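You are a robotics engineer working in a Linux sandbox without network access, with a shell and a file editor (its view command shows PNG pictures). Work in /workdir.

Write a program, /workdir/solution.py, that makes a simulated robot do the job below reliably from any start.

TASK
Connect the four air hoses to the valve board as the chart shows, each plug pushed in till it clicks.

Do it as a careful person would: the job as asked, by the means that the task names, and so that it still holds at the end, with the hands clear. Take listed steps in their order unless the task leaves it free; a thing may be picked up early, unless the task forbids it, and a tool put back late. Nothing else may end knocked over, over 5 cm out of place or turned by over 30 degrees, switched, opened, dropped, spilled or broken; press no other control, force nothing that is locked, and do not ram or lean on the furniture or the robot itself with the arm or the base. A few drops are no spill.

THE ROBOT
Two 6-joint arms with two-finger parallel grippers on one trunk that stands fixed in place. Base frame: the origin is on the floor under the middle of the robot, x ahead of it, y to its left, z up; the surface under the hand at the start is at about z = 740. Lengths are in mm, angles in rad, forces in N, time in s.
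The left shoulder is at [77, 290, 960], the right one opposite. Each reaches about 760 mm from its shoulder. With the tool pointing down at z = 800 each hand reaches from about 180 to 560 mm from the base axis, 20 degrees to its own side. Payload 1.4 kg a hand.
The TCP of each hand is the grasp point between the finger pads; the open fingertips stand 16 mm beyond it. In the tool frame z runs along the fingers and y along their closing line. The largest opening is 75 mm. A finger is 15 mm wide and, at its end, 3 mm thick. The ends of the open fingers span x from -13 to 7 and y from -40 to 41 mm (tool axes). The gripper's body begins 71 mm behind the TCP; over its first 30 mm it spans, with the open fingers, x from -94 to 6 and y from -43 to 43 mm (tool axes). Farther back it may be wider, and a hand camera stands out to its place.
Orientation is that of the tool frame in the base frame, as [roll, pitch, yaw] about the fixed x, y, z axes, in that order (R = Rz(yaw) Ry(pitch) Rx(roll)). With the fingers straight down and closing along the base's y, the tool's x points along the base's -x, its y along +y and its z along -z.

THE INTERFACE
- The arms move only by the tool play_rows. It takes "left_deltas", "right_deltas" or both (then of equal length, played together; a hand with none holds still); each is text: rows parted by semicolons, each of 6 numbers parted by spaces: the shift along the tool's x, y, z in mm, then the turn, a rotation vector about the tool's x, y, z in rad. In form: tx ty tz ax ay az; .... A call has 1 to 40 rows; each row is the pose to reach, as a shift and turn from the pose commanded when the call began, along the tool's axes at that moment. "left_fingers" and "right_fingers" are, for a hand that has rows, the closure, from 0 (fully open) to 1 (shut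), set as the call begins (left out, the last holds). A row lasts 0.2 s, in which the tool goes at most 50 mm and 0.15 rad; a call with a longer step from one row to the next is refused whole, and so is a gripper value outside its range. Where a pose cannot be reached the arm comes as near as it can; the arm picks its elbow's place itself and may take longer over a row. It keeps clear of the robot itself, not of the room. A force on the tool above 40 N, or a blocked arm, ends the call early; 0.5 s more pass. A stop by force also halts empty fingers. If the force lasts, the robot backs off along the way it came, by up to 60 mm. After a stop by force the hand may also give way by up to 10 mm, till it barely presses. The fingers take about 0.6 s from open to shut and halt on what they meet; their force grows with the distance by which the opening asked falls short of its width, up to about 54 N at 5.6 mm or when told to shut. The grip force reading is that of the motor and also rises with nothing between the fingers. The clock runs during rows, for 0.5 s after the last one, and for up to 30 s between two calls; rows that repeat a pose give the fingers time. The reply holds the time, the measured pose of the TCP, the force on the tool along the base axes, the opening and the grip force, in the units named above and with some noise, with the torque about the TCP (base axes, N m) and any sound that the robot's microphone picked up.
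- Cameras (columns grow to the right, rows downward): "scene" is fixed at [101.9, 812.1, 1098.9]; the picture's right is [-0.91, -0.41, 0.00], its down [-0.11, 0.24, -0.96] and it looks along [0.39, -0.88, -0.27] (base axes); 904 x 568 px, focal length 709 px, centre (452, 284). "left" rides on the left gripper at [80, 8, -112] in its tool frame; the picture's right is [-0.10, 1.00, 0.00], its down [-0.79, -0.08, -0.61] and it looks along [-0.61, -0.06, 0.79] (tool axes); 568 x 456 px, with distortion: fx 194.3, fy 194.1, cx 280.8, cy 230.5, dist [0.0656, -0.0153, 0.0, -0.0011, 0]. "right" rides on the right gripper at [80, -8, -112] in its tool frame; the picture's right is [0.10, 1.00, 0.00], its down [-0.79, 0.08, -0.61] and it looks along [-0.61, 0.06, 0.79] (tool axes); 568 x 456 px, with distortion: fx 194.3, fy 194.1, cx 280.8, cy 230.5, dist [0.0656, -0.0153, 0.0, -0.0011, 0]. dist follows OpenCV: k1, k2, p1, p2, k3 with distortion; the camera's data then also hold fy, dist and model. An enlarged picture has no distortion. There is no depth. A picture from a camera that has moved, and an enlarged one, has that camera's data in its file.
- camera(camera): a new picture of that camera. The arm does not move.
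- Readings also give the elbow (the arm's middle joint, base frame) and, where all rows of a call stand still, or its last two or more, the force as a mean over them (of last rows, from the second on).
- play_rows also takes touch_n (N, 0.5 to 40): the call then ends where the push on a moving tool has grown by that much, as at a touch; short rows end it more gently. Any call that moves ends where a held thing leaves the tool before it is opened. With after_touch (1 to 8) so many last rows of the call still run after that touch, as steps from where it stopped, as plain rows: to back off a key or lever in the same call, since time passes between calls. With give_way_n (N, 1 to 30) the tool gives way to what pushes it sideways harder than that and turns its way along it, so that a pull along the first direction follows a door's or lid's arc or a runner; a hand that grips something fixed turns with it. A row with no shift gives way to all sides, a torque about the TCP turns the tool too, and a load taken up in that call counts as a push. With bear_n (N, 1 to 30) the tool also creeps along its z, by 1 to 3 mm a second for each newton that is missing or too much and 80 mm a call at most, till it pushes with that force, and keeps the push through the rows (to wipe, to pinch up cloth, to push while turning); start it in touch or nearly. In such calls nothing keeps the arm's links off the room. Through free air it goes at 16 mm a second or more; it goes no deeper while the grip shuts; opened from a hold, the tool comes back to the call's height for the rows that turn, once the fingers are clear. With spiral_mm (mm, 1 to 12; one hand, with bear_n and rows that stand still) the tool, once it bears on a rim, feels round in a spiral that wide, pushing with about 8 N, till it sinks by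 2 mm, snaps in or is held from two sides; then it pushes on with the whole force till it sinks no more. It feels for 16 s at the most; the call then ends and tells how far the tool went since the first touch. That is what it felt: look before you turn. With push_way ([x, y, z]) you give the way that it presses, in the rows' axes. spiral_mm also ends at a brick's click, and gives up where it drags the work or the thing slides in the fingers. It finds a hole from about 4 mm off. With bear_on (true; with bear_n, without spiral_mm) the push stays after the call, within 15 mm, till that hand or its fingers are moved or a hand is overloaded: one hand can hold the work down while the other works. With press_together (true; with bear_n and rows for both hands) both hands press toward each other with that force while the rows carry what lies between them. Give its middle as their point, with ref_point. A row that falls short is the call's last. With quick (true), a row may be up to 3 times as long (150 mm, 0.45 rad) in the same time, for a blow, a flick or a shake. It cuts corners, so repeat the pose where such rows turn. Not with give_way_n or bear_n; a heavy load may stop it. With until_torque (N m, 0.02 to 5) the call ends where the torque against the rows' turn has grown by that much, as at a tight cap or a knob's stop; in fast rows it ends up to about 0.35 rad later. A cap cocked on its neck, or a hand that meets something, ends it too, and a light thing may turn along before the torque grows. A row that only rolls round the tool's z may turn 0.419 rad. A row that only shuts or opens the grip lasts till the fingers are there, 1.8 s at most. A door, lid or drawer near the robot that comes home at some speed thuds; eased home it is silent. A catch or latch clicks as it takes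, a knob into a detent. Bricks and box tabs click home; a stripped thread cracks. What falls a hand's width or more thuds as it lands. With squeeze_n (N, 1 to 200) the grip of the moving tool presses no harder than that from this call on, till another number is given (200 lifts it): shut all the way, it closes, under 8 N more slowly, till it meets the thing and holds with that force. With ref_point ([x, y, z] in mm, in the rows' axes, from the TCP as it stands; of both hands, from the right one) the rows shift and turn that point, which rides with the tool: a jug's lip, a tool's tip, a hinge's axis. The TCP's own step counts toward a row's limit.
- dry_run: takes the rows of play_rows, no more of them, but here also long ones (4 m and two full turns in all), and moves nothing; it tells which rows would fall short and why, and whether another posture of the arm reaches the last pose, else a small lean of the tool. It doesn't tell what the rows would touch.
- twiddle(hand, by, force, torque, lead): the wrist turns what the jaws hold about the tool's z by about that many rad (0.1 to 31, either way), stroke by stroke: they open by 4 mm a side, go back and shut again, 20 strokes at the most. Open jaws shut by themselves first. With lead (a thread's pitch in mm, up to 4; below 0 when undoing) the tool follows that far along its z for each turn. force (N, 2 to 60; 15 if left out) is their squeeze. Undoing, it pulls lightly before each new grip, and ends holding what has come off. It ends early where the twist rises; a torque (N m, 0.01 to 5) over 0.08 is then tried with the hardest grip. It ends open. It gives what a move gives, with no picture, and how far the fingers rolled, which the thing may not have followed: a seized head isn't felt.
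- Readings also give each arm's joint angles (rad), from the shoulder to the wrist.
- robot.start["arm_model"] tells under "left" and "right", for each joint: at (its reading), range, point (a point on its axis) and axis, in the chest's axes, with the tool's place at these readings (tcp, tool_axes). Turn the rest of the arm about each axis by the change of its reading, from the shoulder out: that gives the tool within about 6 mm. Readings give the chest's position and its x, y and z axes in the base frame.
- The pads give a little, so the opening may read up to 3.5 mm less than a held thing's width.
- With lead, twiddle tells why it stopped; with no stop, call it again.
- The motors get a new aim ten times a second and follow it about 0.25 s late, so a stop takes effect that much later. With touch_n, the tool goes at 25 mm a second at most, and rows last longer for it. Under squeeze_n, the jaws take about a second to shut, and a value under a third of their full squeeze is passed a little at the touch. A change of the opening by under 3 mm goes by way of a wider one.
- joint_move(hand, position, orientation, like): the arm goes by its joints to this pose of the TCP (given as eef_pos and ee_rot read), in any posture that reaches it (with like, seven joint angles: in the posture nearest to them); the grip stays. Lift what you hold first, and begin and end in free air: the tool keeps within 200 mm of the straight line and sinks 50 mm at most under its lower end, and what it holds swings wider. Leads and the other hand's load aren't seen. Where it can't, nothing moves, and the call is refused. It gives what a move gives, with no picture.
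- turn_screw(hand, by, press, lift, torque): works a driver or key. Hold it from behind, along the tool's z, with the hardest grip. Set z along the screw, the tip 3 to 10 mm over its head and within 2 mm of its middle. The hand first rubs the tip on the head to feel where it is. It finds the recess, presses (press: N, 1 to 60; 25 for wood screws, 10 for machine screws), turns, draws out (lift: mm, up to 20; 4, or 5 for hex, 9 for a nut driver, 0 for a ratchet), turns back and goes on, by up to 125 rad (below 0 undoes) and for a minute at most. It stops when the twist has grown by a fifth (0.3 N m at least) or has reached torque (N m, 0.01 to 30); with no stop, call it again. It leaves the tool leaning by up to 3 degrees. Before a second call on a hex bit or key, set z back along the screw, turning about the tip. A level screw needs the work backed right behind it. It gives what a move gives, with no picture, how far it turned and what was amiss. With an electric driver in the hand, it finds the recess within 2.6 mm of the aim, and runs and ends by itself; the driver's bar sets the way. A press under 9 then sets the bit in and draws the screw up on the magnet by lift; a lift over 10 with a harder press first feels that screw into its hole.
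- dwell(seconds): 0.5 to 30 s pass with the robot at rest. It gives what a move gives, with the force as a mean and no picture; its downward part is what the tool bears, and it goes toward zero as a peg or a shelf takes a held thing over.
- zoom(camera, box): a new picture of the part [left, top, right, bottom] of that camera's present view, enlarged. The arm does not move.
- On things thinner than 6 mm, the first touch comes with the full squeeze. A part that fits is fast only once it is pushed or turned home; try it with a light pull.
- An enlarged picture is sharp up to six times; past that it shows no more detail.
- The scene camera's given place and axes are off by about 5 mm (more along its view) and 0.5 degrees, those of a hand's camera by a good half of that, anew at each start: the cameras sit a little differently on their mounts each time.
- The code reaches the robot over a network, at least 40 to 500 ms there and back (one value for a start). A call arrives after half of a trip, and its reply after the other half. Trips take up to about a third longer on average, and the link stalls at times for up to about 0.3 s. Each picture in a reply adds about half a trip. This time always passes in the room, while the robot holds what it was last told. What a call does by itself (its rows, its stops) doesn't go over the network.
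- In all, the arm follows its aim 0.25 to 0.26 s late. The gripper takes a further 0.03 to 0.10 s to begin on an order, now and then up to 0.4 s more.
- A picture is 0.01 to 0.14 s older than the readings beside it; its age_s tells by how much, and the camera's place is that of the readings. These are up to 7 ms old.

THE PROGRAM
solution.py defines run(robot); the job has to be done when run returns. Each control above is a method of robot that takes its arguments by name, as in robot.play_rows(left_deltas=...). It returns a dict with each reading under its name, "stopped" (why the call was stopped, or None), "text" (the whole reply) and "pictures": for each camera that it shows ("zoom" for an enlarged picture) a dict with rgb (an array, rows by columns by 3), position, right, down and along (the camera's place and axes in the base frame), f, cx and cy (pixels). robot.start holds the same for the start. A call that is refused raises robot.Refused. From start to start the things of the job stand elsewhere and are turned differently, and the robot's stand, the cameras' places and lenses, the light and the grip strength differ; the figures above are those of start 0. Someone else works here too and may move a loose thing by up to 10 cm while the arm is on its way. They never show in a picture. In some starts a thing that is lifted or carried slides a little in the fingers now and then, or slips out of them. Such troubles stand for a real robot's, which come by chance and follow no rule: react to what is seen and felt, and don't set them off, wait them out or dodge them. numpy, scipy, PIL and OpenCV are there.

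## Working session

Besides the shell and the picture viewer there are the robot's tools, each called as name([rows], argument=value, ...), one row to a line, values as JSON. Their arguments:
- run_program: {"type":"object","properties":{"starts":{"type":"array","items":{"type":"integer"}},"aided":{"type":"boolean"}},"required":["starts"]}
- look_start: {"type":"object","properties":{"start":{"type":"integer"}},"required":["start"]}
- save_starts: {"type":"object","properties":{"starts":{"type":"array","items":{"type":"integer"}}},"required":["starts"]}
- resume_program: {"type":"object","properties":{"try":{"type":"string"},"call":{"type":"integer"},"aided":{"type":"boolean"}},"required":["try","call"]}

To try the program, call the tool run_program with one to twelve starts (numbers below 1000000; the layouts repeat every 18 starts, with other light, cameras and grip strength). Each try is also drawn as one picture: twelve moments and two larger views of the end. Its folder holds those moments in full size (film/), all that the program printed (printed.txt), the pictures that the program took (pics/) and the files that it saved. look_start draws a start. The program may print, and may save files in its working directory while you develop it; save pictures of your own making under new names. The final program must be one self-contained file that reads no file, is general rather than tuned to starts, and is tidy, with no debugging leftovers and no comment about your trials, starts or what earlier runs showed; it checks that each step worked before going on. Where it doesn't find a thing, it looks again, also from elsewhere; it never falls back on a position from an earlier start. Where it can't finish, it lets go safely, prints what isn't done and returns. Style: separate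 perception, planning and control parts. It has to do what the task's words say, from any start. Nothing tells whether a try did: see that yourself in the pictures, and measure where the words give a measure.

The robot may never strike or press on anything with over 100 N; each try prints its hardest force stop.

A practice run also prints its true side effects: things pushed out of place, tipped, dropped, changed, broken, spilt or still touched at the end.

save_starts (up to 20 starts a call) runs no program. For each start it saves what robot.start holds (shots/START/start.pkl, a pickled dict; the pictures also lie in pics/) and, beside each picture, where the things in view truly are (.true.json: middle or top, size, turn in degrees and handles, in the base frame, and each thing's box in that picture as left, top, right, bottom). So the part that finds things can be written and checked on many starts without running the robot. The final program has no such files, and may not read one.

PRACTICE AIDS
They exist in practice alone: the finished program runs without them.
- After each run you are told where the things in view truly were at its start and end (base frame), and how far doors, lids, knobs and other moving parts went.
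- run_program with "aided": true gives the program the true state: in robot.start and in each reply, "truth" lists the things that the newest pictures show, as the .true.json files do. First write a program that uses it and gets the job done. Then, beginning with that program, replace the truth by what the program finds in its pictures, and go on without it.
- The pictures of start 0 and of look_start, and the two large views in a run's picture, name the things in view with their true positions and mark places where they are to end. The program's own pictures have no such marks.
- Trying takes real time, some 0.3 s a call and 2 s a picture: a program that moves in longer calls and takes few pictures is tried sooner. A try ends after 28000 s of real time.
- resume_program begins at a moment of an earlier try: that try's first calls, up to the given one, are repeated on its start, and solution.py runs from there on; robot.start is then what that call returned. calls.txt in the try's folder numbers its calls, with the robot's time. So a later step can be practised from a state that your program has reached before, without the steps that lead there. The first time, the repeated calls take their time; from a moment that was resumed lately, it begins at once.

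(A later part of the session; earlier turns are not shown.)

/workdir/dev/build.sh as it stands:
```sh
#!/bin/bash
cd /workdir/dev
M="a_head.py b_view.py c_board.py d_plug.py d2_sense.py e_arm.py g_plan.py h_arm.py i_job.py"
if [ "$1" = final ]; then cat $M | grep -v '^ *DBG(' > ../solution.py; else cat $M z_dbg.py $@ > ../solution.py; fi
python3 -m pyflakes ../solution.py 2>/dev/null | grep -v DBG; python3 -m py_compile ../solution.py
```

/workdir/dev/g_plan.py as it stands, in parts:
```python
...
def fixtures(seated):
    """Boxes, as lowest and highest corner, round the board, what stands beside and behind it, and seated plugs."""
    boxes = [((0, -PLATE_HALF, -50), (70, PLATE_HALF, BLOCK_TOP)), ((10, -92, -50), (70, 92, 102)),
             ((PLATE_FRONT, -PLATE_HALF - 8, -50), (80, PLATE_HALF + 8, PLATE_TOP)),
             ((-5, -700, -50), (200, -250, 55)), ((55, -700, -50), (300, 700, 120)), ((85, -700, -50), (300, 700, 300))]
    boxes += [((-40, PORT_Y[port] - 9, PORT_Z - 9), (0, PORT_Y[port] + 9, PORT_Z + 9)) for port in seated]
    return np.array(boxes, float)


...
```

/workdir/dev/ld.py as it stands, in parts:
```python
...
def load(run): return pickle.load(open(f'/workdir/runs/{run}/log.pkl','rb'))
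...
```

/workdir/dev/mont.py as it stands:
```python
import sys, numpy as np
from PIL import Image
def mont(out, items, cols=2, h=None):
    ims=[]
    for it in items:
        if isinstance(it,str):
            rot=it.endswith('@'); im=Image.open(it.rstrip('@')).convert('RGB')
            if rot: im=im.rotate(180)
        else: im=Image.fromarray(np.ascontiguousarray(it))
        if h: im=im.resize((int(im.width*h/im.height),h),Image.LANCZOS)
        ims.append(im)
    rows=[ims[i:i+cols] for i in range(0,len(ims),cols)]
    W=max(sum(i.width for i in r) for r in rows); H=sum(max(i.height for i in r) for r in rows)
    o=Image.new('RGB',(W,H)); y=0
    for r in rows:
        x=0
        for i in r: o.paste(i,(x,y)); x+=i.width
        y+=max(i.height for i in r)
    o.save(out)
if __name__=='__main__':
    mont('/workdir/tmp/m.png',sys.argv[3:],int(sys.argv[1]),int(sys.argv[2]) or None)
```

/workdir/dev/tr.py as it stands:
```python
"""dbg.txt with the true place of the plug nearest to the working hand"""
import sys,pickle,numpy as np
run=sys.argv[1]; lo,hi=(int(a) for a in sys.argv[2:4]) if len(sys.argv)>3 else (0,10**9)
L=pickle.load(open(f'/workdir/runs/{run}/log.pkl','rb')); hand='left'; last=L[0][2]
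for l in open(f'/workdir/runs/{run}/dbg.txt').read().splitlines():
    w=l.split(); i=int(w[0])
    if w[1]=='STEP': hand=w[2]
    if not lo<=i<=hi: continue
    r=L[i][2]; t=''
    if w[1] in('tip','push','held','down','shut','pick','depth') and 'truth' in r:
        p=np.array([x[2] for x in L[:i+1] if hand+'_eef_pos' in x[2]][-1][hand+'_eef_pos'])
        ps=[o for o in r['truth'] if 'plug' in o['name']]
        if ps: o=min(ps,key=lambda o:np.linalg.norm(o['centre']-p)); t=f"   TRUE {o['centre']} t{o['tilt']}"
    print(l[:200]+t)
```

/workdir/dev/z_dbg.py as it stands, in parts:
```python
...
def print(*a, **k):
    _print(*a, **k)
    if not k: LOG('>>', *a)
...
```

```bash
cd /workdir/dev; cat i_job.py
```

```text
# ======================================================================================================
# Control: the job
# ======================================================================================================
# Poses for the left hand (the right one mirrors them): x, y, z of the TCP, heading and lean in degrees.
PARKED = (-200, 390, 240, 0, 0)
BOARD_LOOKS = ((-135, 20, 190, 0, 25), (-135, 20, 190, 0, 45), (-145, 180, 160, -25, 35), (-135, -100, 160, 25, 35),
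               (-75, 120, 120, 0, 35), (-75, -60, 120, 0, 35), (-125, -50, 130, 45, 35), (-175, 100, 250, 0, 0),
               (-125, 50, 130, -60, 35))
CHART_LOOKS = ((-125, 20, 290, 0, 52), (-125, 120, 290, 0, 52), (-125, 120, 230, 35, 45), (-125, -20, 230, -45, 45))
TABLE_LOOKS = {"left": ((-190, 170, 240, 0, 0), (-110, 250, 200, 0, 0), (-200, 130, 170, 0, 5)),
               "right": ((-110, 170, 230, 0, 0), (-190, 250, 200, 0, 0), (-120, 130, 170, 0, -5))}
HELD_SPREAD = (6.0, 2.5, 5.0, 0.5, 0.25, 0.06)
# The heights, about the port's, at which the pin is rubbed over the face to find the mouth.
SHORT_SWEEP = np.r_[3.5, 3.5, np.linspace(3.5, -4, 11)]
LONG_SWEEP = np.interp(np.arange(37), [0, 2, 9, 27, 36], [1, 1, 8, -7, 2])
RUB_FORCE, ENTRY_FORCE, PUSH_FORCES = 4.0, 13.0, (24.0, 28.0, 32.0)
ENTERED_DEPTH = 7.3


class Setback(Exception):
    """A step went wrong; the job goes on from a new look at the table."""


def require(condition, trouble):
    if not condition:
        raise Setback(trouble)


def posed(arm, x, y, z, heading, lean):
    return tool_pose([x, y * arm.side, z], np.radians(heading) * arm.side, np.radians(lean))


class Job:
    def __init__(self, robot):
        self.link = Link(robot)
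        self.arms = [Arm(self.link, hand) for hand in HANDS]
        self.tints, self.planner = {}, None

    def sight(self, arm, point, zoom):
        view = arm.look(point, zoom)[0]
        return Sight(view, Colours(view.rgb, self.tints[arm.hand]))

    def park(self, arm):
        for _ in range(3):
            if arm.travel(posed(arm, *PARKED)):
                return

    # Getting one's bearings
    def calibrate(self, arm):
        """Look at the board from many postures to learn where the arm and its camera truly are."""
        for shift in (0, 40, -40):
            for x, y, *rest in BOARD_LOOKS:
                known = len(arm.model.sightings)
                pose = posed(arm, x, y + shift, *rest) if known else posed(arm, x - 40, y + shift, 220, *rest[1:])
                if not arm.travel(pose, gap=0):
                    continue
                eye = arm.model.camera(arm.posture()).p
                ahead = eye[1] - 0.5 * eye[0] * np.tan(pose.heading)
                view, q = arm.look([-20, np.clip(ahead, -120, 120), 40], 1.7 if known else 1.4)
                fix = (track_board(view) if known > 3 else None) or find_board(view)
                if fix is not None:
                    arm.model.learn(q, fix)
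                    if arm.hand not in self.tints:
                        self.tints[arm.hand] = table_tint(fix.view)
            if len(arm.model.sightings) >= 7:
                return
        raise Setback(f"the {arm.hand} hand's camera doesn't find the valve board")

    def find_chart(self, arm):
        for look in CHART_LOOKS:
            arm.travel(posed(arm, *look), gap=0)
            for y, zoom in ((0, 2.3), (70, 2.8), (-70, 2.8)):
                sight = self.sight(arm, [190, y, 150], zoom)
                chart = read_chart(sight.view, sight.colours)
                if chart is not None:
                    return chart
        return None

    def prepare(self):
        chart = None
        for arm in self.arms:
            self.park(arm)
        for arm in self.arms:
            self.calibrate(arm)
            chart = chart or self.find_chart(arm)
            self.park(arm)
        require(chart, "the chart can't be read")
        self.planner = Planner(self.arms, chart)
        print("Chart:", ", ".join(f"{name} {colour}" for name, colour in zip(PORT_NAMES, chart)))

    def survey(self, first_round=0):
        """Look at the table from above with both hands, and again from elsewhere while a plug is missing."""
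        table = Table([])
        for turn_ in range(first_round, first_round + 3):
            for arm in self.arms:
                arm.travel(posed(arm, *TABLE_LOOKS[arm.hand][turn_ % 3]), gap=0)
            for arm, y in itertools.product(self.arms, (200, -130)):
                table.sights.append(self.sight(arm, [-115, y * arm.side, 0], 2.3))
            wanted = {colour: len(self.planner.open_ports(colour)) for colour in COLOURS}
            table.plugs = [plug for colour, count in wanted.items() if count
                           for plug in find_plugs(table.sights, colour, self.planner.seated, count)]
            if len(table.plugs) == sum(wanted.values()):
                break
        return table

    # Handling a plug
    def look_at_plug(self, arm, plug, zoom):
        """The plug as a close picture shows it, and that picture."""
        sight = self.sight(arm, plug.pose.p, zoom)
        seen = refit_plug(sight, plug.colour, plug.pose.levelled(), (6.0, 6.0, 4.0, 0.3, 0.15, 0.3), [np.zeros(6)])
        if seen.quality < 0.7:
            near = lying_plugs(sight.view, sight.colours, plug.colour, plug.pose.p[:2] - 45, plug.pose.p[:2] + 45,
                               (6.0, 6.0, 5.0, 0.3, 0.15, 0.4))
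            seen = max([seen, *near], key=lambda other: other.quality)
        require(seen.quality > 0.45, f"the {plug.colour} plug isn't where it was")
        return seen, sight

    def pick(self, step, table):
        """Take the step's plug and lift it; returns its pose in the tool's frame."""
        arm, plug, grip = step.arm, step.plug, step.grip
        grips = PLUGGING_GRIPS if step.place is None else [g for g in LAYING_GRIPS if g.turned_back == grip.turned_back]

        def above(height):
            level = plug.pose.levelled()
            return (level @ grip.tool).moved(level.R @ grip.up * height)

        require(arm.travel(above(HOVER), gap=48), "the way to the plug is barred")
        plug, sight = self.look_at_plug(arm, plug, 3.2)
        require(np.linalg.norm(plug.pose.p - step.plug.pose.p) < 25, f"the {plug.colour} plug has moved")
        grip, cost = self.planner.best_grip(arm, plug, grips, Table(table.sights + [sight], table.plugs))
        require(np.isfinite(cost), f"the {plug.colour} plug can't be taken as it lies")
        step.grip = grip
        require(arm.move(above(26), step=20.0, gap=grip.gap + 6), "the way to the plug is barred")
        plug = self.look_at_plug(arm, plug, 4.0)[0]
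        DBG('pick', arm, plug, grip, cost)
        require(arm.settle(above(16), FINGER_TIP, [2, 2, 4], grip.gap), "the way to the plug is barred")
        sink = 3.5 + max(plug.pose.p[2] - HEX_FLAT - 1.5, 0)
        require(arm.move(above(-sink), step=4.0), "the fingers don't get down to the plug")
        DBG('down', arm, above(0))
        arm.set_gap(0)
        DBG('shut', arm, above(0))
        require(arm.holds_plug, f"the fingers missed the {plug.colour} plug")
        upright = make_grip(np.degrees(grip.lean), 0, 180 * grip.turned_back).tool.inverse()
        held = Pose((arm.tool.inverse()(plug.pose.p)) * [1, 0, 1], upright.R @ turn([-grip.roll, 0, 0]))
        require(arm.move(above(25), above(HOVER), step=12.0) and arm.holds_plug, f"the {plug.colour} plug slipped out")
        return held

    def look_in_hand(self, arm, colour, held, point, zoom):
        """The held plug's pose in the tool's frame, and the picture that shows it."""
        sight = self.sight(arm, point, zoom)
        in_hand = Sight(sight.view.seen_from(arm.model.seat()), sight.colours)
        plug = refit_plug(in_hand, colour, held, HELD_SPREAD, [np.zeros(6)])
        if plug.quality < 0.72:
            starts = [(x, 0, z, roll, pitch, 0) for x, z in ((0, 0), (0, -3), (0, 3), (-5, 0), (5, 0))
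                      for roll in (0, 0.35, -0.35) for pitch in (0, -0.2)]
            plug = refit_plug(in_hand, colour, held, HELD_SPREAD, starts)
        DBG('held', plug, held)
        require(plug.quality > 0.45, f"the {colour} plug sits badly in the fingers")
        return plug.pose, sight.view

    @staticmethod
    def upright_tool(plug, held):
        """The tool's pose that puts the held plug on the axis of `plug`, with the fingers closing level."""
        tool = plug @ held.inverse()
        side = plug.R.T @ tool.R[:, 1]
        return plug @ Pose(np.zeros(3), turn([-np.arctan(side[2] / side[1]), 0, 0])) @ held.inverse()

    def enter(self, arm, port, colour, held):
        """Lead the pin into the port's mouth; returns the plug's pose in the tool's frame."""
        def tool_at(depth, height=0.0):
            return self.upright_tool(plug_at_port(port, depth).moved(shift + [0, 0, height]), held)

        shift, slipped = np.zeros(3), f"the {colour} plug slipped out"
        for sweep in (SHORT_SWEEP, LONG_SWEEP, SHORT_SWEEP, LONG_SWEEP, LONG_SWEEP):
            require(arm.move(tool_at(-24, 3), step=12.0) and arm.holds_plug, slipped)
            if arm.tool(held(PIN_TIP))[0] > 0:
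                return held
            require(arm.move(tool_at(-11, 3), step=6.0) and arm.holds_plug, slipped)
            held, view = self.look_in_hand(arm, colour, held, arm.tool(held([20, 0, 3])), 5.0)
            mouth = locate_port(view, port)
            shift = shift if mouth is None else mouth - port_point(port)
            room = clearance(tool_at(SEATED_DEPTH)(hand_points(2 * HEX_CORNER)), fixtures(()))
            DBG('mouth', mouth, shift, room)
            require(room > 1 and self.planner.reaches(arm, tool_at(SEATED_DEPTH)), f"the {colour} plug has slid too far")
            tip = held(PIN_TIP)
            require(arm.settle(tool_at(-3.5, sweep[0]), tip, [3, 2.5, 2]), slipped)
            DBG('tip', arm, held, tool_at(0))
            require(arm.rub([tool_at(2, height) for height in sweep], tip, RUB_FORCE, 0.065), slipped)
            DBG('tip', arm, held, tool_at(0))
            require(self.shove(arm, port, held, ENTRY_FORCE) and arm.holds_plug, slipped)
            DBG('tip', arm, held, tool_at(0))
            if arm.tool(tip)[0] > ENTERED_DEPTH:
                return held
        raise Setback(f"the {colour} plug doesn't go into {PORT_NAMES[port]}")

    def shove(self, arm, port, held, force):
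        """Push along the plug for a moment, and ease off again."""
        tip = held(PIN_TIP)
        line = (arm.tool(tip) - port_point(port)) * [0, 1, 1]
        pose = self.upright_tool(plug_at_port(port, 4 + 0.4 * force).moved(line), held)
        return arm.press(pose, tip, [force, force, force, 3.0, 3.0])

    def push_home(self, arm, port, held):
        """Push the plug, harder each time, till it clicks; True if it did."""
        clicks = self.link.clicks
        for force in PUSH_FORCES:
            pushed = self.shove(arm, port, held, force)
            DBG('push', force, arm, held, self.upright_tool(plug_at_port(port, 0), held))
            if self.link.clicks > clicks or not pushed:
                break
        return self.link.clicks > clicks

    def let_go(self, arm):
        """Open the fingers a little and draw them up and back, clear of what they held."""
        arm.play([arm.posture()])
        arm.set_gap(max(arm.reading("finger_gap") + 10, 27))
        tool = arm.tool
        back = min(-45 - tool.p[0], 0)
        arm.move(tool.moved([0.3 * back, 0, 25]), tool.moved([back, 0, max(115 - tool.p[2], 25)]), step=15.0)

    def plug_in(self, step, held):
        arm, port, colour = step.arm, step.port, step.plug.colour
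        lifted, before = arm.tool, self.upright_tool(plug_at_port(port, -45).moved([0, 0, 30]), held)
        way = [lifted.moved([min(-70 - lifted.p[0], 0), 0, 0]), before]
        require(arm.move(*way, step=22.0) and arm.holds_plug, f"the {colour} plug slipped out")
        for _ in range(3):
            held = self.enter(arm, port, colour, held)
            if self.push_home(arm, port, held):
                self.planner.seated.add(port)
                return self.let_go(arm)
        raise Setback(f"the {colour} plug doesn't click into {PORT_NAMES[port]}")

    def lay_down(self, arm, place, held):
        tool = self.upright_tool(place, held)
        over = tool.moved([0, 0, HOVER - 10])
        if arm.move(over, step=20.0) and arm.holds_plug:
            arm.move(tool.moved([0, 0, 15]), tool.moved([0, 0, -1]), step=10.0)
        self.let_go(arm)

    def set_aside(self, arm):
        """Put down whatever the fingers still hold, on the table before the board."""
        if arm.reading("finger_gap") > 2 and arm.reading("gripper_force") > 10:
            tool = arm.tool
            lowest = (tool.R @ FINGER_TIP)[2]
            if tool.p[2] + lowest > 12:
                back = tool.moved([min(-50 - tool.p[0], 0), 0, 0])
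                aside = back.moved([min(-100 - back.p[0], 0), 0, 0])
                arm.move(back, aside, aside.moved([0, 0, 1 - lowest - aside.p[2]]), step=12.0)
        self.let_go(arm)

    def take_step(self, step, table):
        self.park(self.arms[1 - self.arms.index(step.arm)])
        try:
            held = self.pick(step, table)
            if step.place is None:
                self.plug_in(step, held)
                print(f"The {step.plug.colour} hose has clicked into {PORT_NAMES[step.port]}.")
            else:
                self.lay_down(step.arm, step.place, held)
                print(f"A {step.plug.colour} plug has been laid within better reach.")
        except Setback as setback:
            print(f"Setback: {setback}.")
            self.planner.failures.append((step.arm.hand, step.plug.colour, step.plug.pose.p, step.grip))
            self.set_aside(step.arm)
        self.park(step.arm)

    def connect_all(self):
        idle = 0
        for _ in range(24):
            if len(self.planner.seated) == len(PORT_Y) or idle == 2:
                return
            table = self.survey(idle)
            step = self.planner.next_step(table)
            DBG('plan', table, step)
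            idle = idle + 1 if step is None else 0
            if step is not None:
                self.take_step(step, table)

    def finish(self):
        for arm in self.arms:
            self.park(arm)
        left = [name for port, name in enumerate(PORT_NAMES) if self.planner is None or port not in self.planner.seated]
        print("Not done: no plug has clicked into " + ", ".join(left) if left else "All four hoses are connected.")


def run(robot):
    job = Job(robot)
    try:
        job.prepare()
        job.connect_all()
    except Setback as setback:
        print(f"Stopping: {setback}.")
    job.finish()
```

```bash
cd /workdir/dev; python3 tr.py 017_start18 | cut -c1-220; ls ../runs/017_start18 ../runs/017_start18/film
```

```text
46 >> Chart: C1 red, C2 blue, 1A blue, 1B red, 2A yellow, 2B green, L1 green, L2 yellow
52 PLUGS r(-173,114,95;2.6) r(-142,-224,-85;1.7) y(-126,-26,-91;2.6) y(-119,313,90;0.8) g(-66,-150,-93;1.7) g(-39,188,85;1.5) b(-84,85,91;2.5) b(-70,-252,-88;1.7) cpu 7 real 53
52 STEP right green [-39. 188.   7.] port 2B place None grip [36. -8.  0.] cost 2.4
57   pick [-36.9 189.4   6. ] [-0.2 -1. ] h 85 q 0.61 grip [36. -8.  0.] cost 0.3   TRUE [439.0, 199.0, 747.0] t90
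60   down [ 0.8 -0.2  1.4] [ 0.1  0.2 -0.1] F [-7.1, -7.9, 3.4] gap 26.8 0.6   TRUE [439.0, 199.0, 747.0] t90
61   shut [1.4 0.2 1.1] [ 0.1  0.1 -0.1] F [-7.0, -6.5, 2.4] gap 15.2 53.7   TRUE [440.0, 200.0, 748.0] t90
66   held [ 0.2  0.7 15.4] change [ 3.   0.7 -0. ] [ 0.6 -2.5  0.1] q 0.72   TRUE [442.0, -73.0, 788.0] t90
66   mouth [  0.  -76.2  45.4] [ 0.  -1.2  0.4] 13.57091889709584
67     tip [-4.  -0.2  2.7] F [-4.0, -2.4, 0.4]   TRUE [447.0, -76.0, 789.0] t88
68     tip [ 7.4 -0.1  0.7] F [-3.5, -0.5, 3.2]   TRUE [457.0, -75.0, 786.0] t89
69     tip [11.1 -0.4  1.5] F [-5.3, -2.7, -3.4]   TRUE [461.0, -75.0, 786.0] t89
70   TEXT heard: snap
70     push 24.0 [16.6 -1.7  1.9] [ 0.8 -1.2 -0.7] F [-4.8, -2.0, -2.2]   TRUE [466.0, -75.0, 786.0] t89
73 >> The green hose has clicked into 2B.
80 PLUGS r(-174,113,95;3.4) r(-142,-224,-85;1.7) y(-127,-26,-91;2.1) y(-121,313,90;0.8) g(-47,-227,-24;1.6) b(-86,86,92;2.5) b(-70,-252,-88;1.7) cpu 11 real 99
80 STEP right green [ -47. -227.    7.] port L1 place None grip [36.  0.  0.] cost 2.9
85   pick [ -44.4 -230.9    7.8] [-0.7  2.9] h -24 q 0.87 grip [36.  0.  0.] cost 0.0   TRUE [438.0, -233.0, 748.0] t86
87   down [-0.8 -0.7 -0.6] [ 0.   0.2 -0. ] F [-2.6, 1.2, 8.8] gap 26.4 0.2   TRUE [438.0, -233.0, 748.0] t86
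88   shut [-0.4 -0.9 -0.4] [-0.1  0.  -0.1] F [-3.7, 0.8, 6.8] gap 15.6 54.2   TRUE [439.0, -233.0, 748.0] t87
93   held [-1.   0.7 12.7] change [ 2.1  0.7 -0.2] [ 1.   1.  -0.7] q 0.72   TRUE [441.0, -143.0, 788.0] t87
93   mouth [   0.  -145.1   45.3] [ 0.  -1.1  0.3] 14.307517116416248
94     tip [-4.  -0.5  2.7] F [0.1, 1.3, 2.8]   TRUE [447.0, -145.0, 789.0] t88
95     tip [ 3.7  2.  -1.3] F [-4.2, 0.8, 3.6]   TRUE [453.0, -142.0, 784.0] t88
96     tip [ 3.9  2.2 -1.2] F [-8.3, -2.6, 1.7]   TRUE [453.0, -142.0, 784.0] t88
99   held [-1.2  0.8 13. ] change [ 0.3  0.1 -0.1] [-0.  -0.5  0.4] q 0.74   TRUE [440.0, -144.0, 787.0] t88
99   mouth [   0.  -145.2   45.6] [ 0.  -1.2  0.6] 14.707358714359554
100     tip [-4.1 -1.1  0.1] F [-4.6, -0.9, -0.3]   TRUE [446.0, -146.0, 786.0] t88
101     tip [10.6 -0.2  2.6] F [-0.4, 0.7, -7.2]   TRUE [460.0, -144.0, 786.0] t89
102     tip [10.4 -0.4  1.8] F [-2.9, -0.1, -4.0]   TRUE [460.0, -144.0, 787.0] t89
103   TEXT heard: snap
103     push 24.0 [16.9 -1.4  2.3] [ 0.8 -1.6 -0.6] F [-4.9, -0.5, -0.4]   TRUE [466.0, -144.0, 786.0] t89
106 >> The green hose has clicked into L1.
113 PLUGS r(-174,113,95;2.6) r(-142,-224,-85;1.7) y(-127,-26,-91;2.1) y(-121,308,87;0.5) b(-86,86,91;2.5) b(-70,-252,-88;1.7) cpu 16 real 155
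113 STEP right blue [ -70. -252.    7.] port 1A place None grip [36.  0.  0.] cost 4.0
118   pick [ -68.  -256.8    6.9] [-0.2 -0.8] h -88 q 0.91 grip [36.  0.  0.] cost 0.0   TRUE [406.0, -264.0, 747.0] t90
121   down [-1.1  1.3  0.4] [ 0.2  0.3 -0. ] F [-0.2, 0.4, 5.6] gap 26.4 0.0   TRUE [406.0, -264.0, 747.0] t90
122   shut [0.4 1.2 0.2] [-0.3 -0.2  0.3] F [-0.5, 0.9, 6.6] gap 15.6 54.2   TRUE [408.0, -264.0, 748.0] t91
127   held [ 0.4  0.7 12.1] change [-0.6  0.7  0. ] [-0.5 -1.3 -0.7] q 0.74   TRUE [440.0, 74.0, 787.0] t90
127   mouth [ 0.  73.8 45.2] [ 0.  -1.2  0.2] 12.140740912155097
129     tip [-5.1  1.   2.1] F [-3.8, -6.9, 0.0]   TRUE [449.0, 73.0, 788.0] t89
130     tip [ 6.6 -0.5  0.4] F [-4.4, -1.8, 3.4]   TRUE [457.0, 75.0, 786.0] t90
131     tip [10.8 -0.5  1.1] F [-6.4, -5.4, -1.6]   TRUE [461.0, 75.0, 786.0] t90
132   TEXT heard: snap
132     push 24.0 [16.4 -1.8  1.5] [ 1.  -0.8 -0.6] F [-5.3, -4.8, -2.8]   TRUE [467.0, 75.0, 786.0] t90
135 >> The blue hose has clicked into 1A.
142 PLUGS r(-173,114,95;2.6) r(-142,-224,-85;1.7) y(-127,-26,-91;2.5) y(-121,309,88;0.5) b(-93,105,80;2.5) cpu 19 real 201
142 STEP left blue [-93. 105.   7.] port C2 place None grip [30.  0. -8.] cost 5.4
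147   pick [-90.3 105.5   6.4] [-0.7  0.1] h 80 q 0.91 grip [36.  8. -8.] cost 0.5   TRUE [386.0, 116.0, 747.0] t90
149   down [-0.3  0.6  1.5] [ 0.2  0.3 -0.2] F [0.5, 0.3, 3.8] gap 29.4 0.0   TRUE [387.0, 116.0, 747.0] t90
150   shut [0.1 0.8 0.8] [ 0.7 -0.3 -0.5] F [0.3, -1.3, 5.2] gap 15.2 54.4   TRUE [388.0, 116.0, 748.0] t89
155   held [ 2.  -0.2 14.4] change [ 1.5 -0.2 -0.2] [ 0.4 -0.4  0.4] q 0.78   TRUE [444.0, 142.0, 789.0] t89
155   mouth [  0.  145.7  45.3] [0.  1.7 0.3] 12.906144225032412
156     tip [-3.  -0.5  3.9] F [-3.4, 1.4, 0.5]   TRUE [450.0, 144.0, 790.0] t89
157     tip [5.5 0.7 0.8] F [-3.2, 0.2, 4.6]   TRUE [457.0, 144.0, 786.0] t89
158     tip [8.7 0.4 1.7] F [-3.8, 0.7, -2.8]   TRUE [460.0, 144.0, 786.0] t89
159   TEXT heard: snap
159     push 24.0 [14.5  2.1  2. ] [-0.8 -1.5  0.7] F [-2.1, -0.1, -1.7]   TRUE [467.0, 144.0, 786.0] t90
162 >> The blue hose has clicked into C2.
169 PLUGS r(-173,114,95;2.6) r(-142,-224,-85;1.7) y(-126,-26,-89;2.2) y(-120,308,87;0.5) cpu 22 real 246
169 STEP left yellow [-120.  308.    7.] port 2A place None grip [36.  0.  0.] cost 6.1
174   pick [-119.2  317.7    6.5] [-0.7 -0.7] h 89 q 0.91 grip [36.  0.  0.] cost 0.0   TRUE [356.0, 325.0, 747.0] t90
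176   down [-2.1  0.1  1.7] [ 0.1  0.9 -0.2] F [-0.8, -4.1, 9.0] gap 25.6 0.0   TRUE [354.0, 325.0, 747.0] t90
177   shut [ 2.  -0.1  1.3] [ 0.1 -0.2 -0.2] F [-1.0, -2.7, 9.1] gap 15.6 53.7   TRUE [358.0, 325.0, 748.0] t91
182   held [ 0.7 -0.3 13.5] change [ 1.1 -0.3 -0.1] [-2.6 -2.1  0.2] q 0.76   TRUE [442.0, -27.0, 789.0] t91
182   mouth [  0.  -23.2  45.2] [0.  1.8 0.2] 12.25345090621114
183     tip [-2.1  0.7  3.9] F [-3.3, 2.9, 0.2]   TRUE [450.0, -24.0, 790.0] t89
184     tip [6.2 0.4 0.4] F [-3.0, -0.4, 3.4]   TRUE [457.0, -25.0, 786.0] t89
185     tip [10.2  0.7  1.1] F [-4.2, 3.1, -2.6]   TRUE [461.0, -25.0, 786.0] t89
186   TEXT heard: snap
186     push 24.0 [15.6  2.1  1.3] [-1.1 -0.8  0.6] F [-4.5, 4.7, -3.3]   TRUE [466.0, -25.0, 786.0] t89
189 >> The yellow hose has clicked into 2A.
196 PLUGS r(-173,114,95;2.6) r(-142,-224,-85;1.7) y(-120,-188,-37;1.8) cpu 24 real 289
196 STEP right yellow [-120. -188.    7.] port L2 place None grip [36.  0.  0.] cost 5.4
201   pick [-117.7 -191.3    6.6] [ 0.2 -0.2] h -37 q 0.91 grip [36.  0.  0.] cost 0.0   TRUE [364.0, -195.0, 747.0] t90
203   down [-2.3  0.3  1.1] [-0.3  0.3  0.2] F [-3.4, 0.1, 9.5] gap 25.6 0.1   TRUE [364.0, -195.0, 747.0] t90
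204   shut [-0.7  1.2  0.6] [-0.1 -0.1  0.3] F [-2.3, 1.1, 9.2] gap 15.6 54.1   TRUE [364.0, -195.0, 747.0] t90
209   held [ 0.2  0.6 12.4] change [-0.3  0.6  0.3] [ 2.1 -1.3  0.1] q 0.74   TRUE [439.0, -195.0, 788.0] t90
209   mouth [   0.  -196.9   45.4] [ 0.  -0.9  0.4] 12.649703905062198
210     tip [-4.3  0.3  2.9] F [-4.6, -0.3, 1.0]   TRUE [447.0, -196.0, 788.0] t89
211     tip [ 6.7 -0.   0.9] F [-3.7, 0.0, 4.3]   TRUE [458.0, -196.0, 786.0] t90
212     tip [10.3 -0.4  1.6] F [-3.9, 0.0, -3.4]   TRUE [461.0, -196.0, 786.0] t90
213   TEXT heard: snap
213     push 24.0 [15.4 -1.2  1.9] [ 0.3 -1.  -0.4] F [-5.7, -1.7, -2.0]   TRUE [466.0, -196.0, 786.0] t90
216 >> The yellow hose has clicked into L2.
223 PLUGS r(-174,113,95;2.5) r(-142,-224,-85;1.7) cpu 26 real 329
223 STEP right red [-174.  113.    7.] port 1B place None grip [36.  0.  0.] cost 6.4
228   pick [-176.   116.4    5.9] [ 2.1 -1.4] h 95 q 0.70 grip [36.  0.  0.] cost 0.0   TRUE [302.0, 124.0, 747.0] t90
231   down [ 0.1 -1.7  1.6] [-0.1  0.3 -0.3] F [-1.9, -2.6, 6.3] gap 26.8 0.4   TRUE [302.0, 124.0, 747.0] t90
232   shut [ 0.3 -1.   1.5] [ 0.1  0.3 -0.2] F [-1.9, -3.4, 6.3] gap 15.4 53.9   TRUE [300.0, 124.0, 747.0] t90
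237   held [ 0.3  0.7 12.4] change [-0.1  0.7  1.1] [ 0.  -1.2  0.4] q 0.70   TRUE [439.0, 25.0, 788.0] t90
237   mouth [ 0.  23.8 45.1] [ 0.  -1.2  0.1] 12.542456671396115
239     tip [-2.8  0.4  4.3] F [-1.8, -0.5, -2.0]   TRUE [448.0, 25.0, 789.0] t89
240     tip [ 3.3  3.4 -0.2] F [-5.1, 0.8, 3.7]   TRUE [454.0, 28.0, 786.0] t89
241     tip [3.6 3.6 0. ] F [-8.3, -5.0, 0.2]   TRUE [454.0, 28.0, 786.0] t88
244   held [ 0.1  0.7 12.7] change [ 0.3 -0.  -0.2] [-0.6 -0.3 -0.2] q 0.70   TRUE [439.0, 23.0, 787.0] t89
244   mouth [ 0.  23.4 45.6] [ 0.  -1.6  0.6] 12.691851288114815
246     tip [-4.2 -0.1  0.3] F [-1.4, -0.9, -3.8]   TRUE [447.0, 24.0, 786.0] t89
247     tip [ 8.5 -0.1  2.1] F [-2.8, 0.5, -4.8]   TRUE [458.0, 25.0, 786.0] t89
248     tip [10.5 -0.1  0.9] F [-5.3, -3.6, -3.4]   TRUE [461.0, 25.0, 786.0] t89
249   TEXT heard: snap
249     push 24.0 [16.4 -1.3  1.5] [ 1.  -1.  -0.4] F [-6.0, -5.3, -2.7]   TRUE [466.0, 25.0, 786.0] t90
252 >> The red hose has clicked into 1B.
259 PLUGS r(-141,-231,-76;1.6) cpu 28 real 389
259 STEP left red [-141. -231.    7.] port C1 place None grip [36.  0.  8.] cost 5.6
264   pick [-139.6 -233.     6. ] [-2.1 -1.1] h -76 q 0.76 grip [36.  0.  0.] cost 0.0   TRUE [337.0, -242.0, 747.0] t90
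266   down [-0.5  1.7  1.6] [ 0.3  0.6 -0.2] F [-0.5, 0.4, 4.9] gap 26.6 0.4   TRUE [337.0, -242.0, 747.0] t90
267   shut [0.3 0.4 1.6] [-0.3  0.6 -0.2] F [-1.0, -0.6, 6.9] gap 15.6 53.7   TRUE [338.0, -243.0, 747.0] t90
272   held [ 1.2 -0.2 12.9] change [ 0.1 -0.2  0.3] [ 0.2 -0.3 -0.1] q 0.76   TRUE [444.0, 194.0, 790.0] t90
272   mouth [  0.  197.3  45. ] [0.  1.3 0. ] 12.805359307411134
273     tip [-2.5 -0.   3.7] F [-3.7, 0.2, 0.5]   TRUE [451.0, 196.0, 789.0] t90
274     tip [4.6 0.5 0.5] F [-4.7, 0.0, 3.9]   TRUE [457.0, 196.0, 786.0] t90
275     tip [ 7.6 -0.6  1.5] F [-4.4, 1.3, -1.9]   TRUE [460.0, 196.0, 786.0] t90
276   TEXT heard: snap
276     push 24.0 [14.1  1.7  1.5] [-0.4 -0.8  0.4] F [-5.0, 1.1, -2.2]   TRUE [467.0, 196.0, 786.0] t90
279 >> The red hose has clicked into C1.
282 >> All four hoses are connected.
../runs/017_start18:
calls.txt
dbg.txt
film
film.png
log.pkl
notes.pkl
pics
printed.txt
solution.py

../runs/017_start18/film:
00_0s.png
01_27s.png
02_53s.png
03_87s.png
04_118s.png
05_157s.png
06_201s.png
07_256s.png
08_323s.png
09_421s.png
10_522s.png
11_587s.png
```

View /workdir/runs/017_start18/film.png

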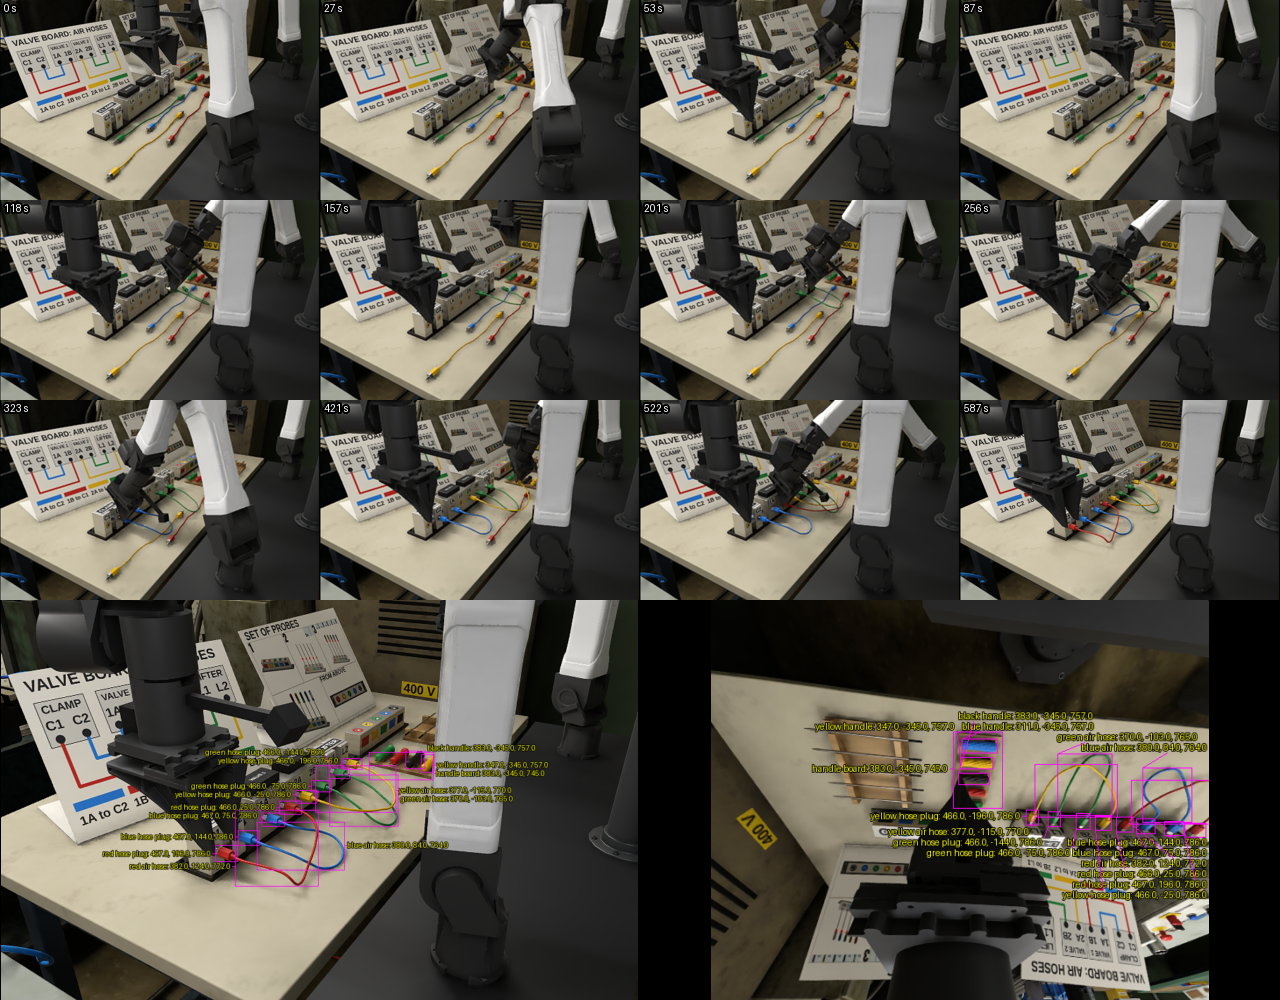

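```bash
cd /workdir; python3 - <<'E'
import json,glob
for s in range(18):
    seen={}
    for f in glob.glob(f'shots/{s}/pics/*.true.json'):
        d=json.load(open(f))
        items=d if isinstance(d,list) else d.get('things',d)
        for t in items:
            k=(t['name'],tuple(t.get('middle',t.get('top',[0]))))
            seen[k]=t
    if s==0:
        for k,t in seen.items(): print({a:b for a,b in t.items() if a!='box'})
    print(s,[(k[0],k[1],t.get('size'),t.get('turn_deg',t.get('turn'))) for k,t in seen.items() if k[0] in('handle board','probe holder','valve board')])
E
```

```text
{'name': 'blue air hose', 'centre': [399.0, -84.0, 743.0], 'corners': [[405.0, -238.0, 747.0], [405.0, -238.0, 747.0], [393.0, 71.0, 747.0], [393.0, 71.0, 747.0]], 'top_z': 747.0}
{'name': 'blue hose plug', 'centre': [406.0, -264.0, 747.0], 'size': [15.0, 17.0, 43.0], 'yaw': 81.0, 'tilt': 90, 'foot_top_z': [740.0, 755.0]}
{'name': 'red air hose', 'centre': [318.0, -56.0, 743.0], 'corners': [[332.0, -210.0, 747.0], [332.0, -210.0, 747.0], [304.0, 99.0, 747.0], [304.0, 99.0, 747.0]], 'top_z': 747.0}
{'name': 'red hose plug', 'centre': [335.0, -235.0, 747.0], 'size': [15.0, 17.0, 43.0], 'yaw': 78.0, 'tilt': 90, 'foot_top_z': [740.0, 755.0]}
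{'name': 'yellow air hose', 'centre': [353.0, 144.0, 743.0], 'corners': [[350.0, -11.0, 747.0], [356.0, 299.0, 747.0], [356.0, 299.0, 747.0], [350.0, -11.0, 747.0]], 'top_z': 747.0}
{'name': 'yellow hose plug', 'centre': [350.0, -36.0, 747.0], 'size': [15.0, 17.0, 43.0], 'yaw': 78.0, 'tilt': 90, 'foot_top_z': [740.0, 755.0]}
{'name': 'green air hose', 'centre': [425.0, 19.0, 743.0], 'corners': [[412.0, -135.0, 747.0], [437.0, 174.0, 747.0], [437.0, 174.0, 747.0], [412.0, -135.0, 747.0]], 'top_z': 747.0}
{'name': 'green hose plug', 'centre': [410.0, -161.0, 747.0], 'size': [15.0, 17.0, 43.0], 'yaw': 83.0, 'tilt': 90, 'foot_top_z': [740.0, 755.0]}
{'name': 'blue handle', 'centre': [311.0, -345.0, 757.0], 'size': [18.0, 18.0, 66.0], 'yaw': 84.0, 'tilt': 90, 'foot_top_z': [748.0, 766.0]}
{'name': 'yellow handle', 'centre': [347.0, -345.0, 757.0], 'size': [18.0, 18.0, 66.0], 'yaw': 84.0, 'tilt': 90, 'foot_top_z': [748.0, 766.0]}
{'name': 'black handle', 'centre': [383.0, -345.0, 757.0], 'size': [18.0, 18.0, 66.0], 'yaw': 84.0, 'tilt': 90, 'foot_top_z': [748.0, 766.0]}
{'name': 'handle board', 'centre': [383.0, -345.0, 745.0], 'size': [84.0, 180.0, 11.0], 'yaw': -90.0, 'tilt': 0, 'foot_top_z': [740.0, 751.0]}
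0 [('handle board', (0,), [84.0, 180.0, 11.0], None)]
1 [('handle board', (0,), [84.0, 180.0, 11.0], None)]
2 []
3 []
4 [('handle board', (0,), [84.0, 180.0, 11.0], None)]
5 [('handle board', (0,), [84.0, 180.0, 11.0], None)]
6 []
7 [('handle board', (0,), [84.0, 180.0, 11.0], None)]
8 [('handle board', (0,), [84.0, 180.0, 11.0], None)]
9 []
10 [('handle board', (0,), [84.0, 180.0, 11.0], None)]
11 [('handle board', (0,), [84.0, 180.0, 11.0], None)]
12 [('handle board', (0,), [84.0, 180.0, 11.0], None)]
13 [('handle board', (0,), [84.0, 180.0, 11.0], None)]
14 [('handle board', (0,), [84.0, 180.0, 11.0], None)]
15 []
16 [('handle board', (0,), [84.0, 180.0, 11.0], None)]
17 [('handle board', (0,), [84.0, 180.0, 11.0], None)]
```

```bash
cd /workdir/dev; cat tr.py ld.py show.py
```

```text
"""dbg.txt with the true place of the plug nearest to the working hand"""
import sys,pickle,numpy as np
run=sys.argv[1]; lo,hi=(int(a) for a in sys.argv[2:4]) if len(sys.argv)>3 else (0,10**9)
L=pickle.load(open(f'/workdir/runs/{run}/log.pkl','rb')); hand='left'; last=L[0][2]
for l in open(f'/workdir/runs/{run}/dbg.txt').read().splitlines():
    w=l.split(); i=int(w[0])
    if w[1]=='STEP': hand=w[2]
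    if not lo<=i<=hi: continue
    r=L[i][2]; t=''
    if w[1] in('tip','push','held','down','shut','pick','depth') and 'truth' in r:
        p=np.array([x[2] for x in L[:i+1] if hand+'_eef_pos' in x[2]][-1][hand+'_eef_pos'])
        ps=[o for o in r['truth'] if 'plug' in o['name']]
        if ps: o=min(ps,key=lambda o:np.linalg.norm(o['centre']-p)); t=f"   TRUE {o['centre']} t{o['tilt']}"
    print(l[:200]+t)
import pickle,sys,time,os
sys.path.insert(0,"/workdir/dev")
for f in ('a_head','b_view','c_board','d_plug','d2_sense','e_arm','g_plan','h_arm','i_job','dbg'): exec(open('/workdir/dev/'+f+'.py').read())
from mont import mont
np.set_printoptions(precision=2,suppress=True,linewidth=200)
def load(run): return pickle.load(open(f'/workdir/runs/{run}/log.pkl','rb'))
def toolview(L,i):
    """view with the camera in the nominal tool frame"""
    h=L[i][1]['camera']; st=L[0][2]; p=L[i][2]['pictures']['zoom']
    return View(p['rgb'],read_pose(st,h).inverse()@camera_pose(st['pictures'][h]),p['f'],np.array([p['cx'],p['cy']]))
def replay_views(L,hand,upto=10**9,learn=True):
    """all zooms of a hand with q; learns the calibration from wide ones"""
    st=L[0][2]; ch=Chain(st,hand); cal=Calibration(ch,read_pose(st,hand).inverse()@camera_pose(st['pictures'][hand])); last=st; out={}
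    for i,(n,kw,r) in enumerate(L[:upto]):
        if hand+'_eef_pos' in r: last=r
        if n=='zoom' and kw['camera']==hand:
            p=r['pictures']['zoom']; q=ch.solve(camera_pose(p)@cal.mount.inverse(),np.array(last[hand+'_joint angles'])[JOINTS])[0]
            v=View(p['rgb'],cal.camera(q),p['f'],np.array([p['cx'],p['cy']])); fix=None
            if learn and p['f']<560:
                fix=(track_board(v) if len(cal.sightings)>3 else None) or find_board(v)
                if fix: cal.learn(q,fix)
            out[i]=(v,q,fix)
    return cal,{i:(v.seen_from(cal.camera(q)),q,f) for i,(v,q,f) in out.items()}
def joint_log(L):
    """(call, hand, q before, aim before, aim, q after, rows, stopped)"""
    st=L[0][2]; ch={h:Chain(st,h) for h in HANDS}; aim={h:None for h in HANDS}; last=st; out=[]
    for i,(n,kw,r) in enumerate(L):
        if n=='joint_move': aim[kw['hand']]=Pose(np.array(kw['position']),Rotation.from_euler('xyz',kw['orientation']).as_matrix())
        if n=='play_rows':
            h=[x for x in kw if 'deltas' in x][0].split('_')[0]
            rows=np.array([[float(v) for v in row.split()] for row in kw[h+'_deltas'].split(';')])
            a0=aim[h]; aim[h]=aim[h]@Pose(rows[-1,:3],turn(rows[-1,3:]))
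            q0=ch[h].solve(read_pose(last,h),np.array(last[h+'_joint angles'])[JOINTS])[0]; q1=ch[h].solve(read_pose(r,h),np.array(r[h+'_joint angles'])[JOINTS])[0]
            out.append((i,h,q0,ch[h].solve(a0,q0)[0],ch[h].solve(aim[h],q1)[0],q1,len(rows),r['stopped']))
            if r['stopped']: aim[h]=read_pose(r,h)
        if 'left_eef_pos' in r: last=r
    return ch,out
import sys,pickle,numpy as np
from mont import mont
L=pickle.load(open(f'/workdir/runs/{sys.argv[1]}/log.pkl','rb'))
cols=int(sys.argv[2]); H=int(sys.argv[3]) or None
ids=[int(a) for a in sys.argv[4:]]
if not ids: print([(i,l[1].get('camera')) for i,l in enumerate(L) if l[0] in('zoom','camera')])
ims=[]
for i in ids:
    n,kw,r=L[i]; p=list(r['pictures'].values())[0]['rgb']
    ims.append(p if kw.get('camera')=='scene' else p[::-1,::-1])
if ims: mont('/workdir/tmp/m.png',ims,cols,H)
```

```bash
cd /workdir; python3 - <<'E'
import json,glob
for s in range(18):
    seen={}
    for f in glob.glob(f'shots/{s}/pics/*.true.json'):
        d=json.load(open(f))
        items=d if isinstance(d,list) else d.get('things',d)
        for t in items:
            seen[(t['name'],tuple(t['centre']))]=t
    print(s,[(k[0][:12],k[1],t.get('yaw')) for k,t in seen.items() if 'hose' not in k[0] and not k[0].endswith('handle')], 'plugs y', sorted(k[1][1] for k in seen if 'plug' in k[0])[:3])
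E
```

```text
0 [('handle board', (383.0, -345.0, 745.0), -90.0)] plugs y [-264.0, -235.0, -161.0]
1 [('handle board', (383.0, -345.0, 745.0), -90.0)] plugs y [-257.0, -249.0, -194.0]
2 [('probe stem', (311.0, -553.0, 766.0), 90.0), ('probe stem', (347.0, -555.0, 766.0), 90.0), ('probe stem', (383.0, -557.0, 766.0), 90.0)] plugs y [-252.0, -221.0, -215.0]
3 [] plugs y [-232.0, -196.0, -140.0]
4 [('handle board', (383.0, -345.0, 745.0), -90.0)] plugs y [-246.0, -174.0, -122.0]
5 [('handle board', (383.0, -345.0, 745.0), -90.0)] plugs y [-234.0, -233.0, -165.0]
6 [] plugs y [-261.0, -197.0, -196.0]
7 [('handle board', (383.0, -345.0, 745.0), -90.0)] plugs y [-228.0, -215.0, -144.0]
8 [('handle board', (383.0, -345.0, 745.0), -90.0)] plugs y [-233.0, -227.0, -162.0]
9 [] plugs y [-262.0, -257.0, -202.0]
10 [('handle board', (383.0, -345.0, 745.0), -90.0)] plugs y [-234.0, -229.0, -98.0]
11 [('handle board', (383.0, -395.0, 745.0), -90.0)] plugs y [-307.0, -223.0, -170.0]
12 [('handle board', (383.0, -295.0, 745.0), -90.0)] plugs y [-184.0, -100.0, -94.0]
13 [('handle board', (383.0, -345.0, 745.0), -90.0)] plugs y [-204.0, -195.0, -103.0]
14 [('handle board', (383.0, -345.0, 745.0), -90.0)] plugs y [-257.0, -256.0, -136.0]
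15 [] plugs y [-233.0, -194.0, -133.0]
16 [('handle board', (383.0, -395.0, 745.0), -90.0)] plugs y [-295.0, -233.0, -151.0]
17 [('handle board', (383.0, -295.0, 745.0), -90.0)] plugs y [-204.0, -125.0, -99.0]
```

View /workdir/start0/pics/000_right.png

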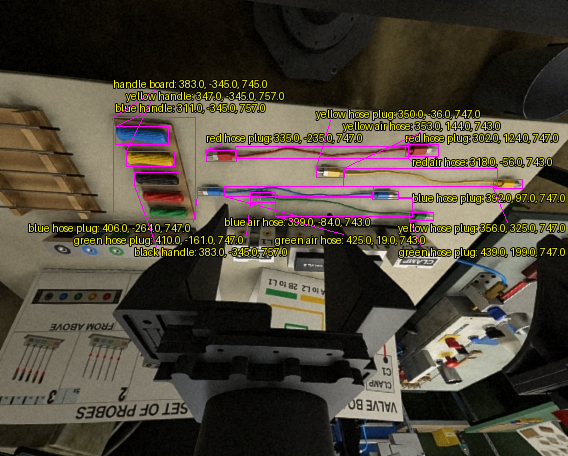

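```bash
cd /workdir/dev; python3 - <<'E'
s=open('g_plan.py').read()
s=s.replace("""             ((-5, -700, -50), (200, -250, 55)), ((55, -700, -50), (300, 700, 120)), ((85, -700, -50), (300, 700, 300))]""",
"""             ((-190, -700, -50), (0, -298, 28)), ((-5, -700, -50), (200, -250, 55)),
             ((55, -700, -50), (300, 700, 120)), ((85, -700, -50), (300, 700, 300))]""")
open('g_plan.py','w').write(s)
E
./build.sh
```

```text
(no output)
```

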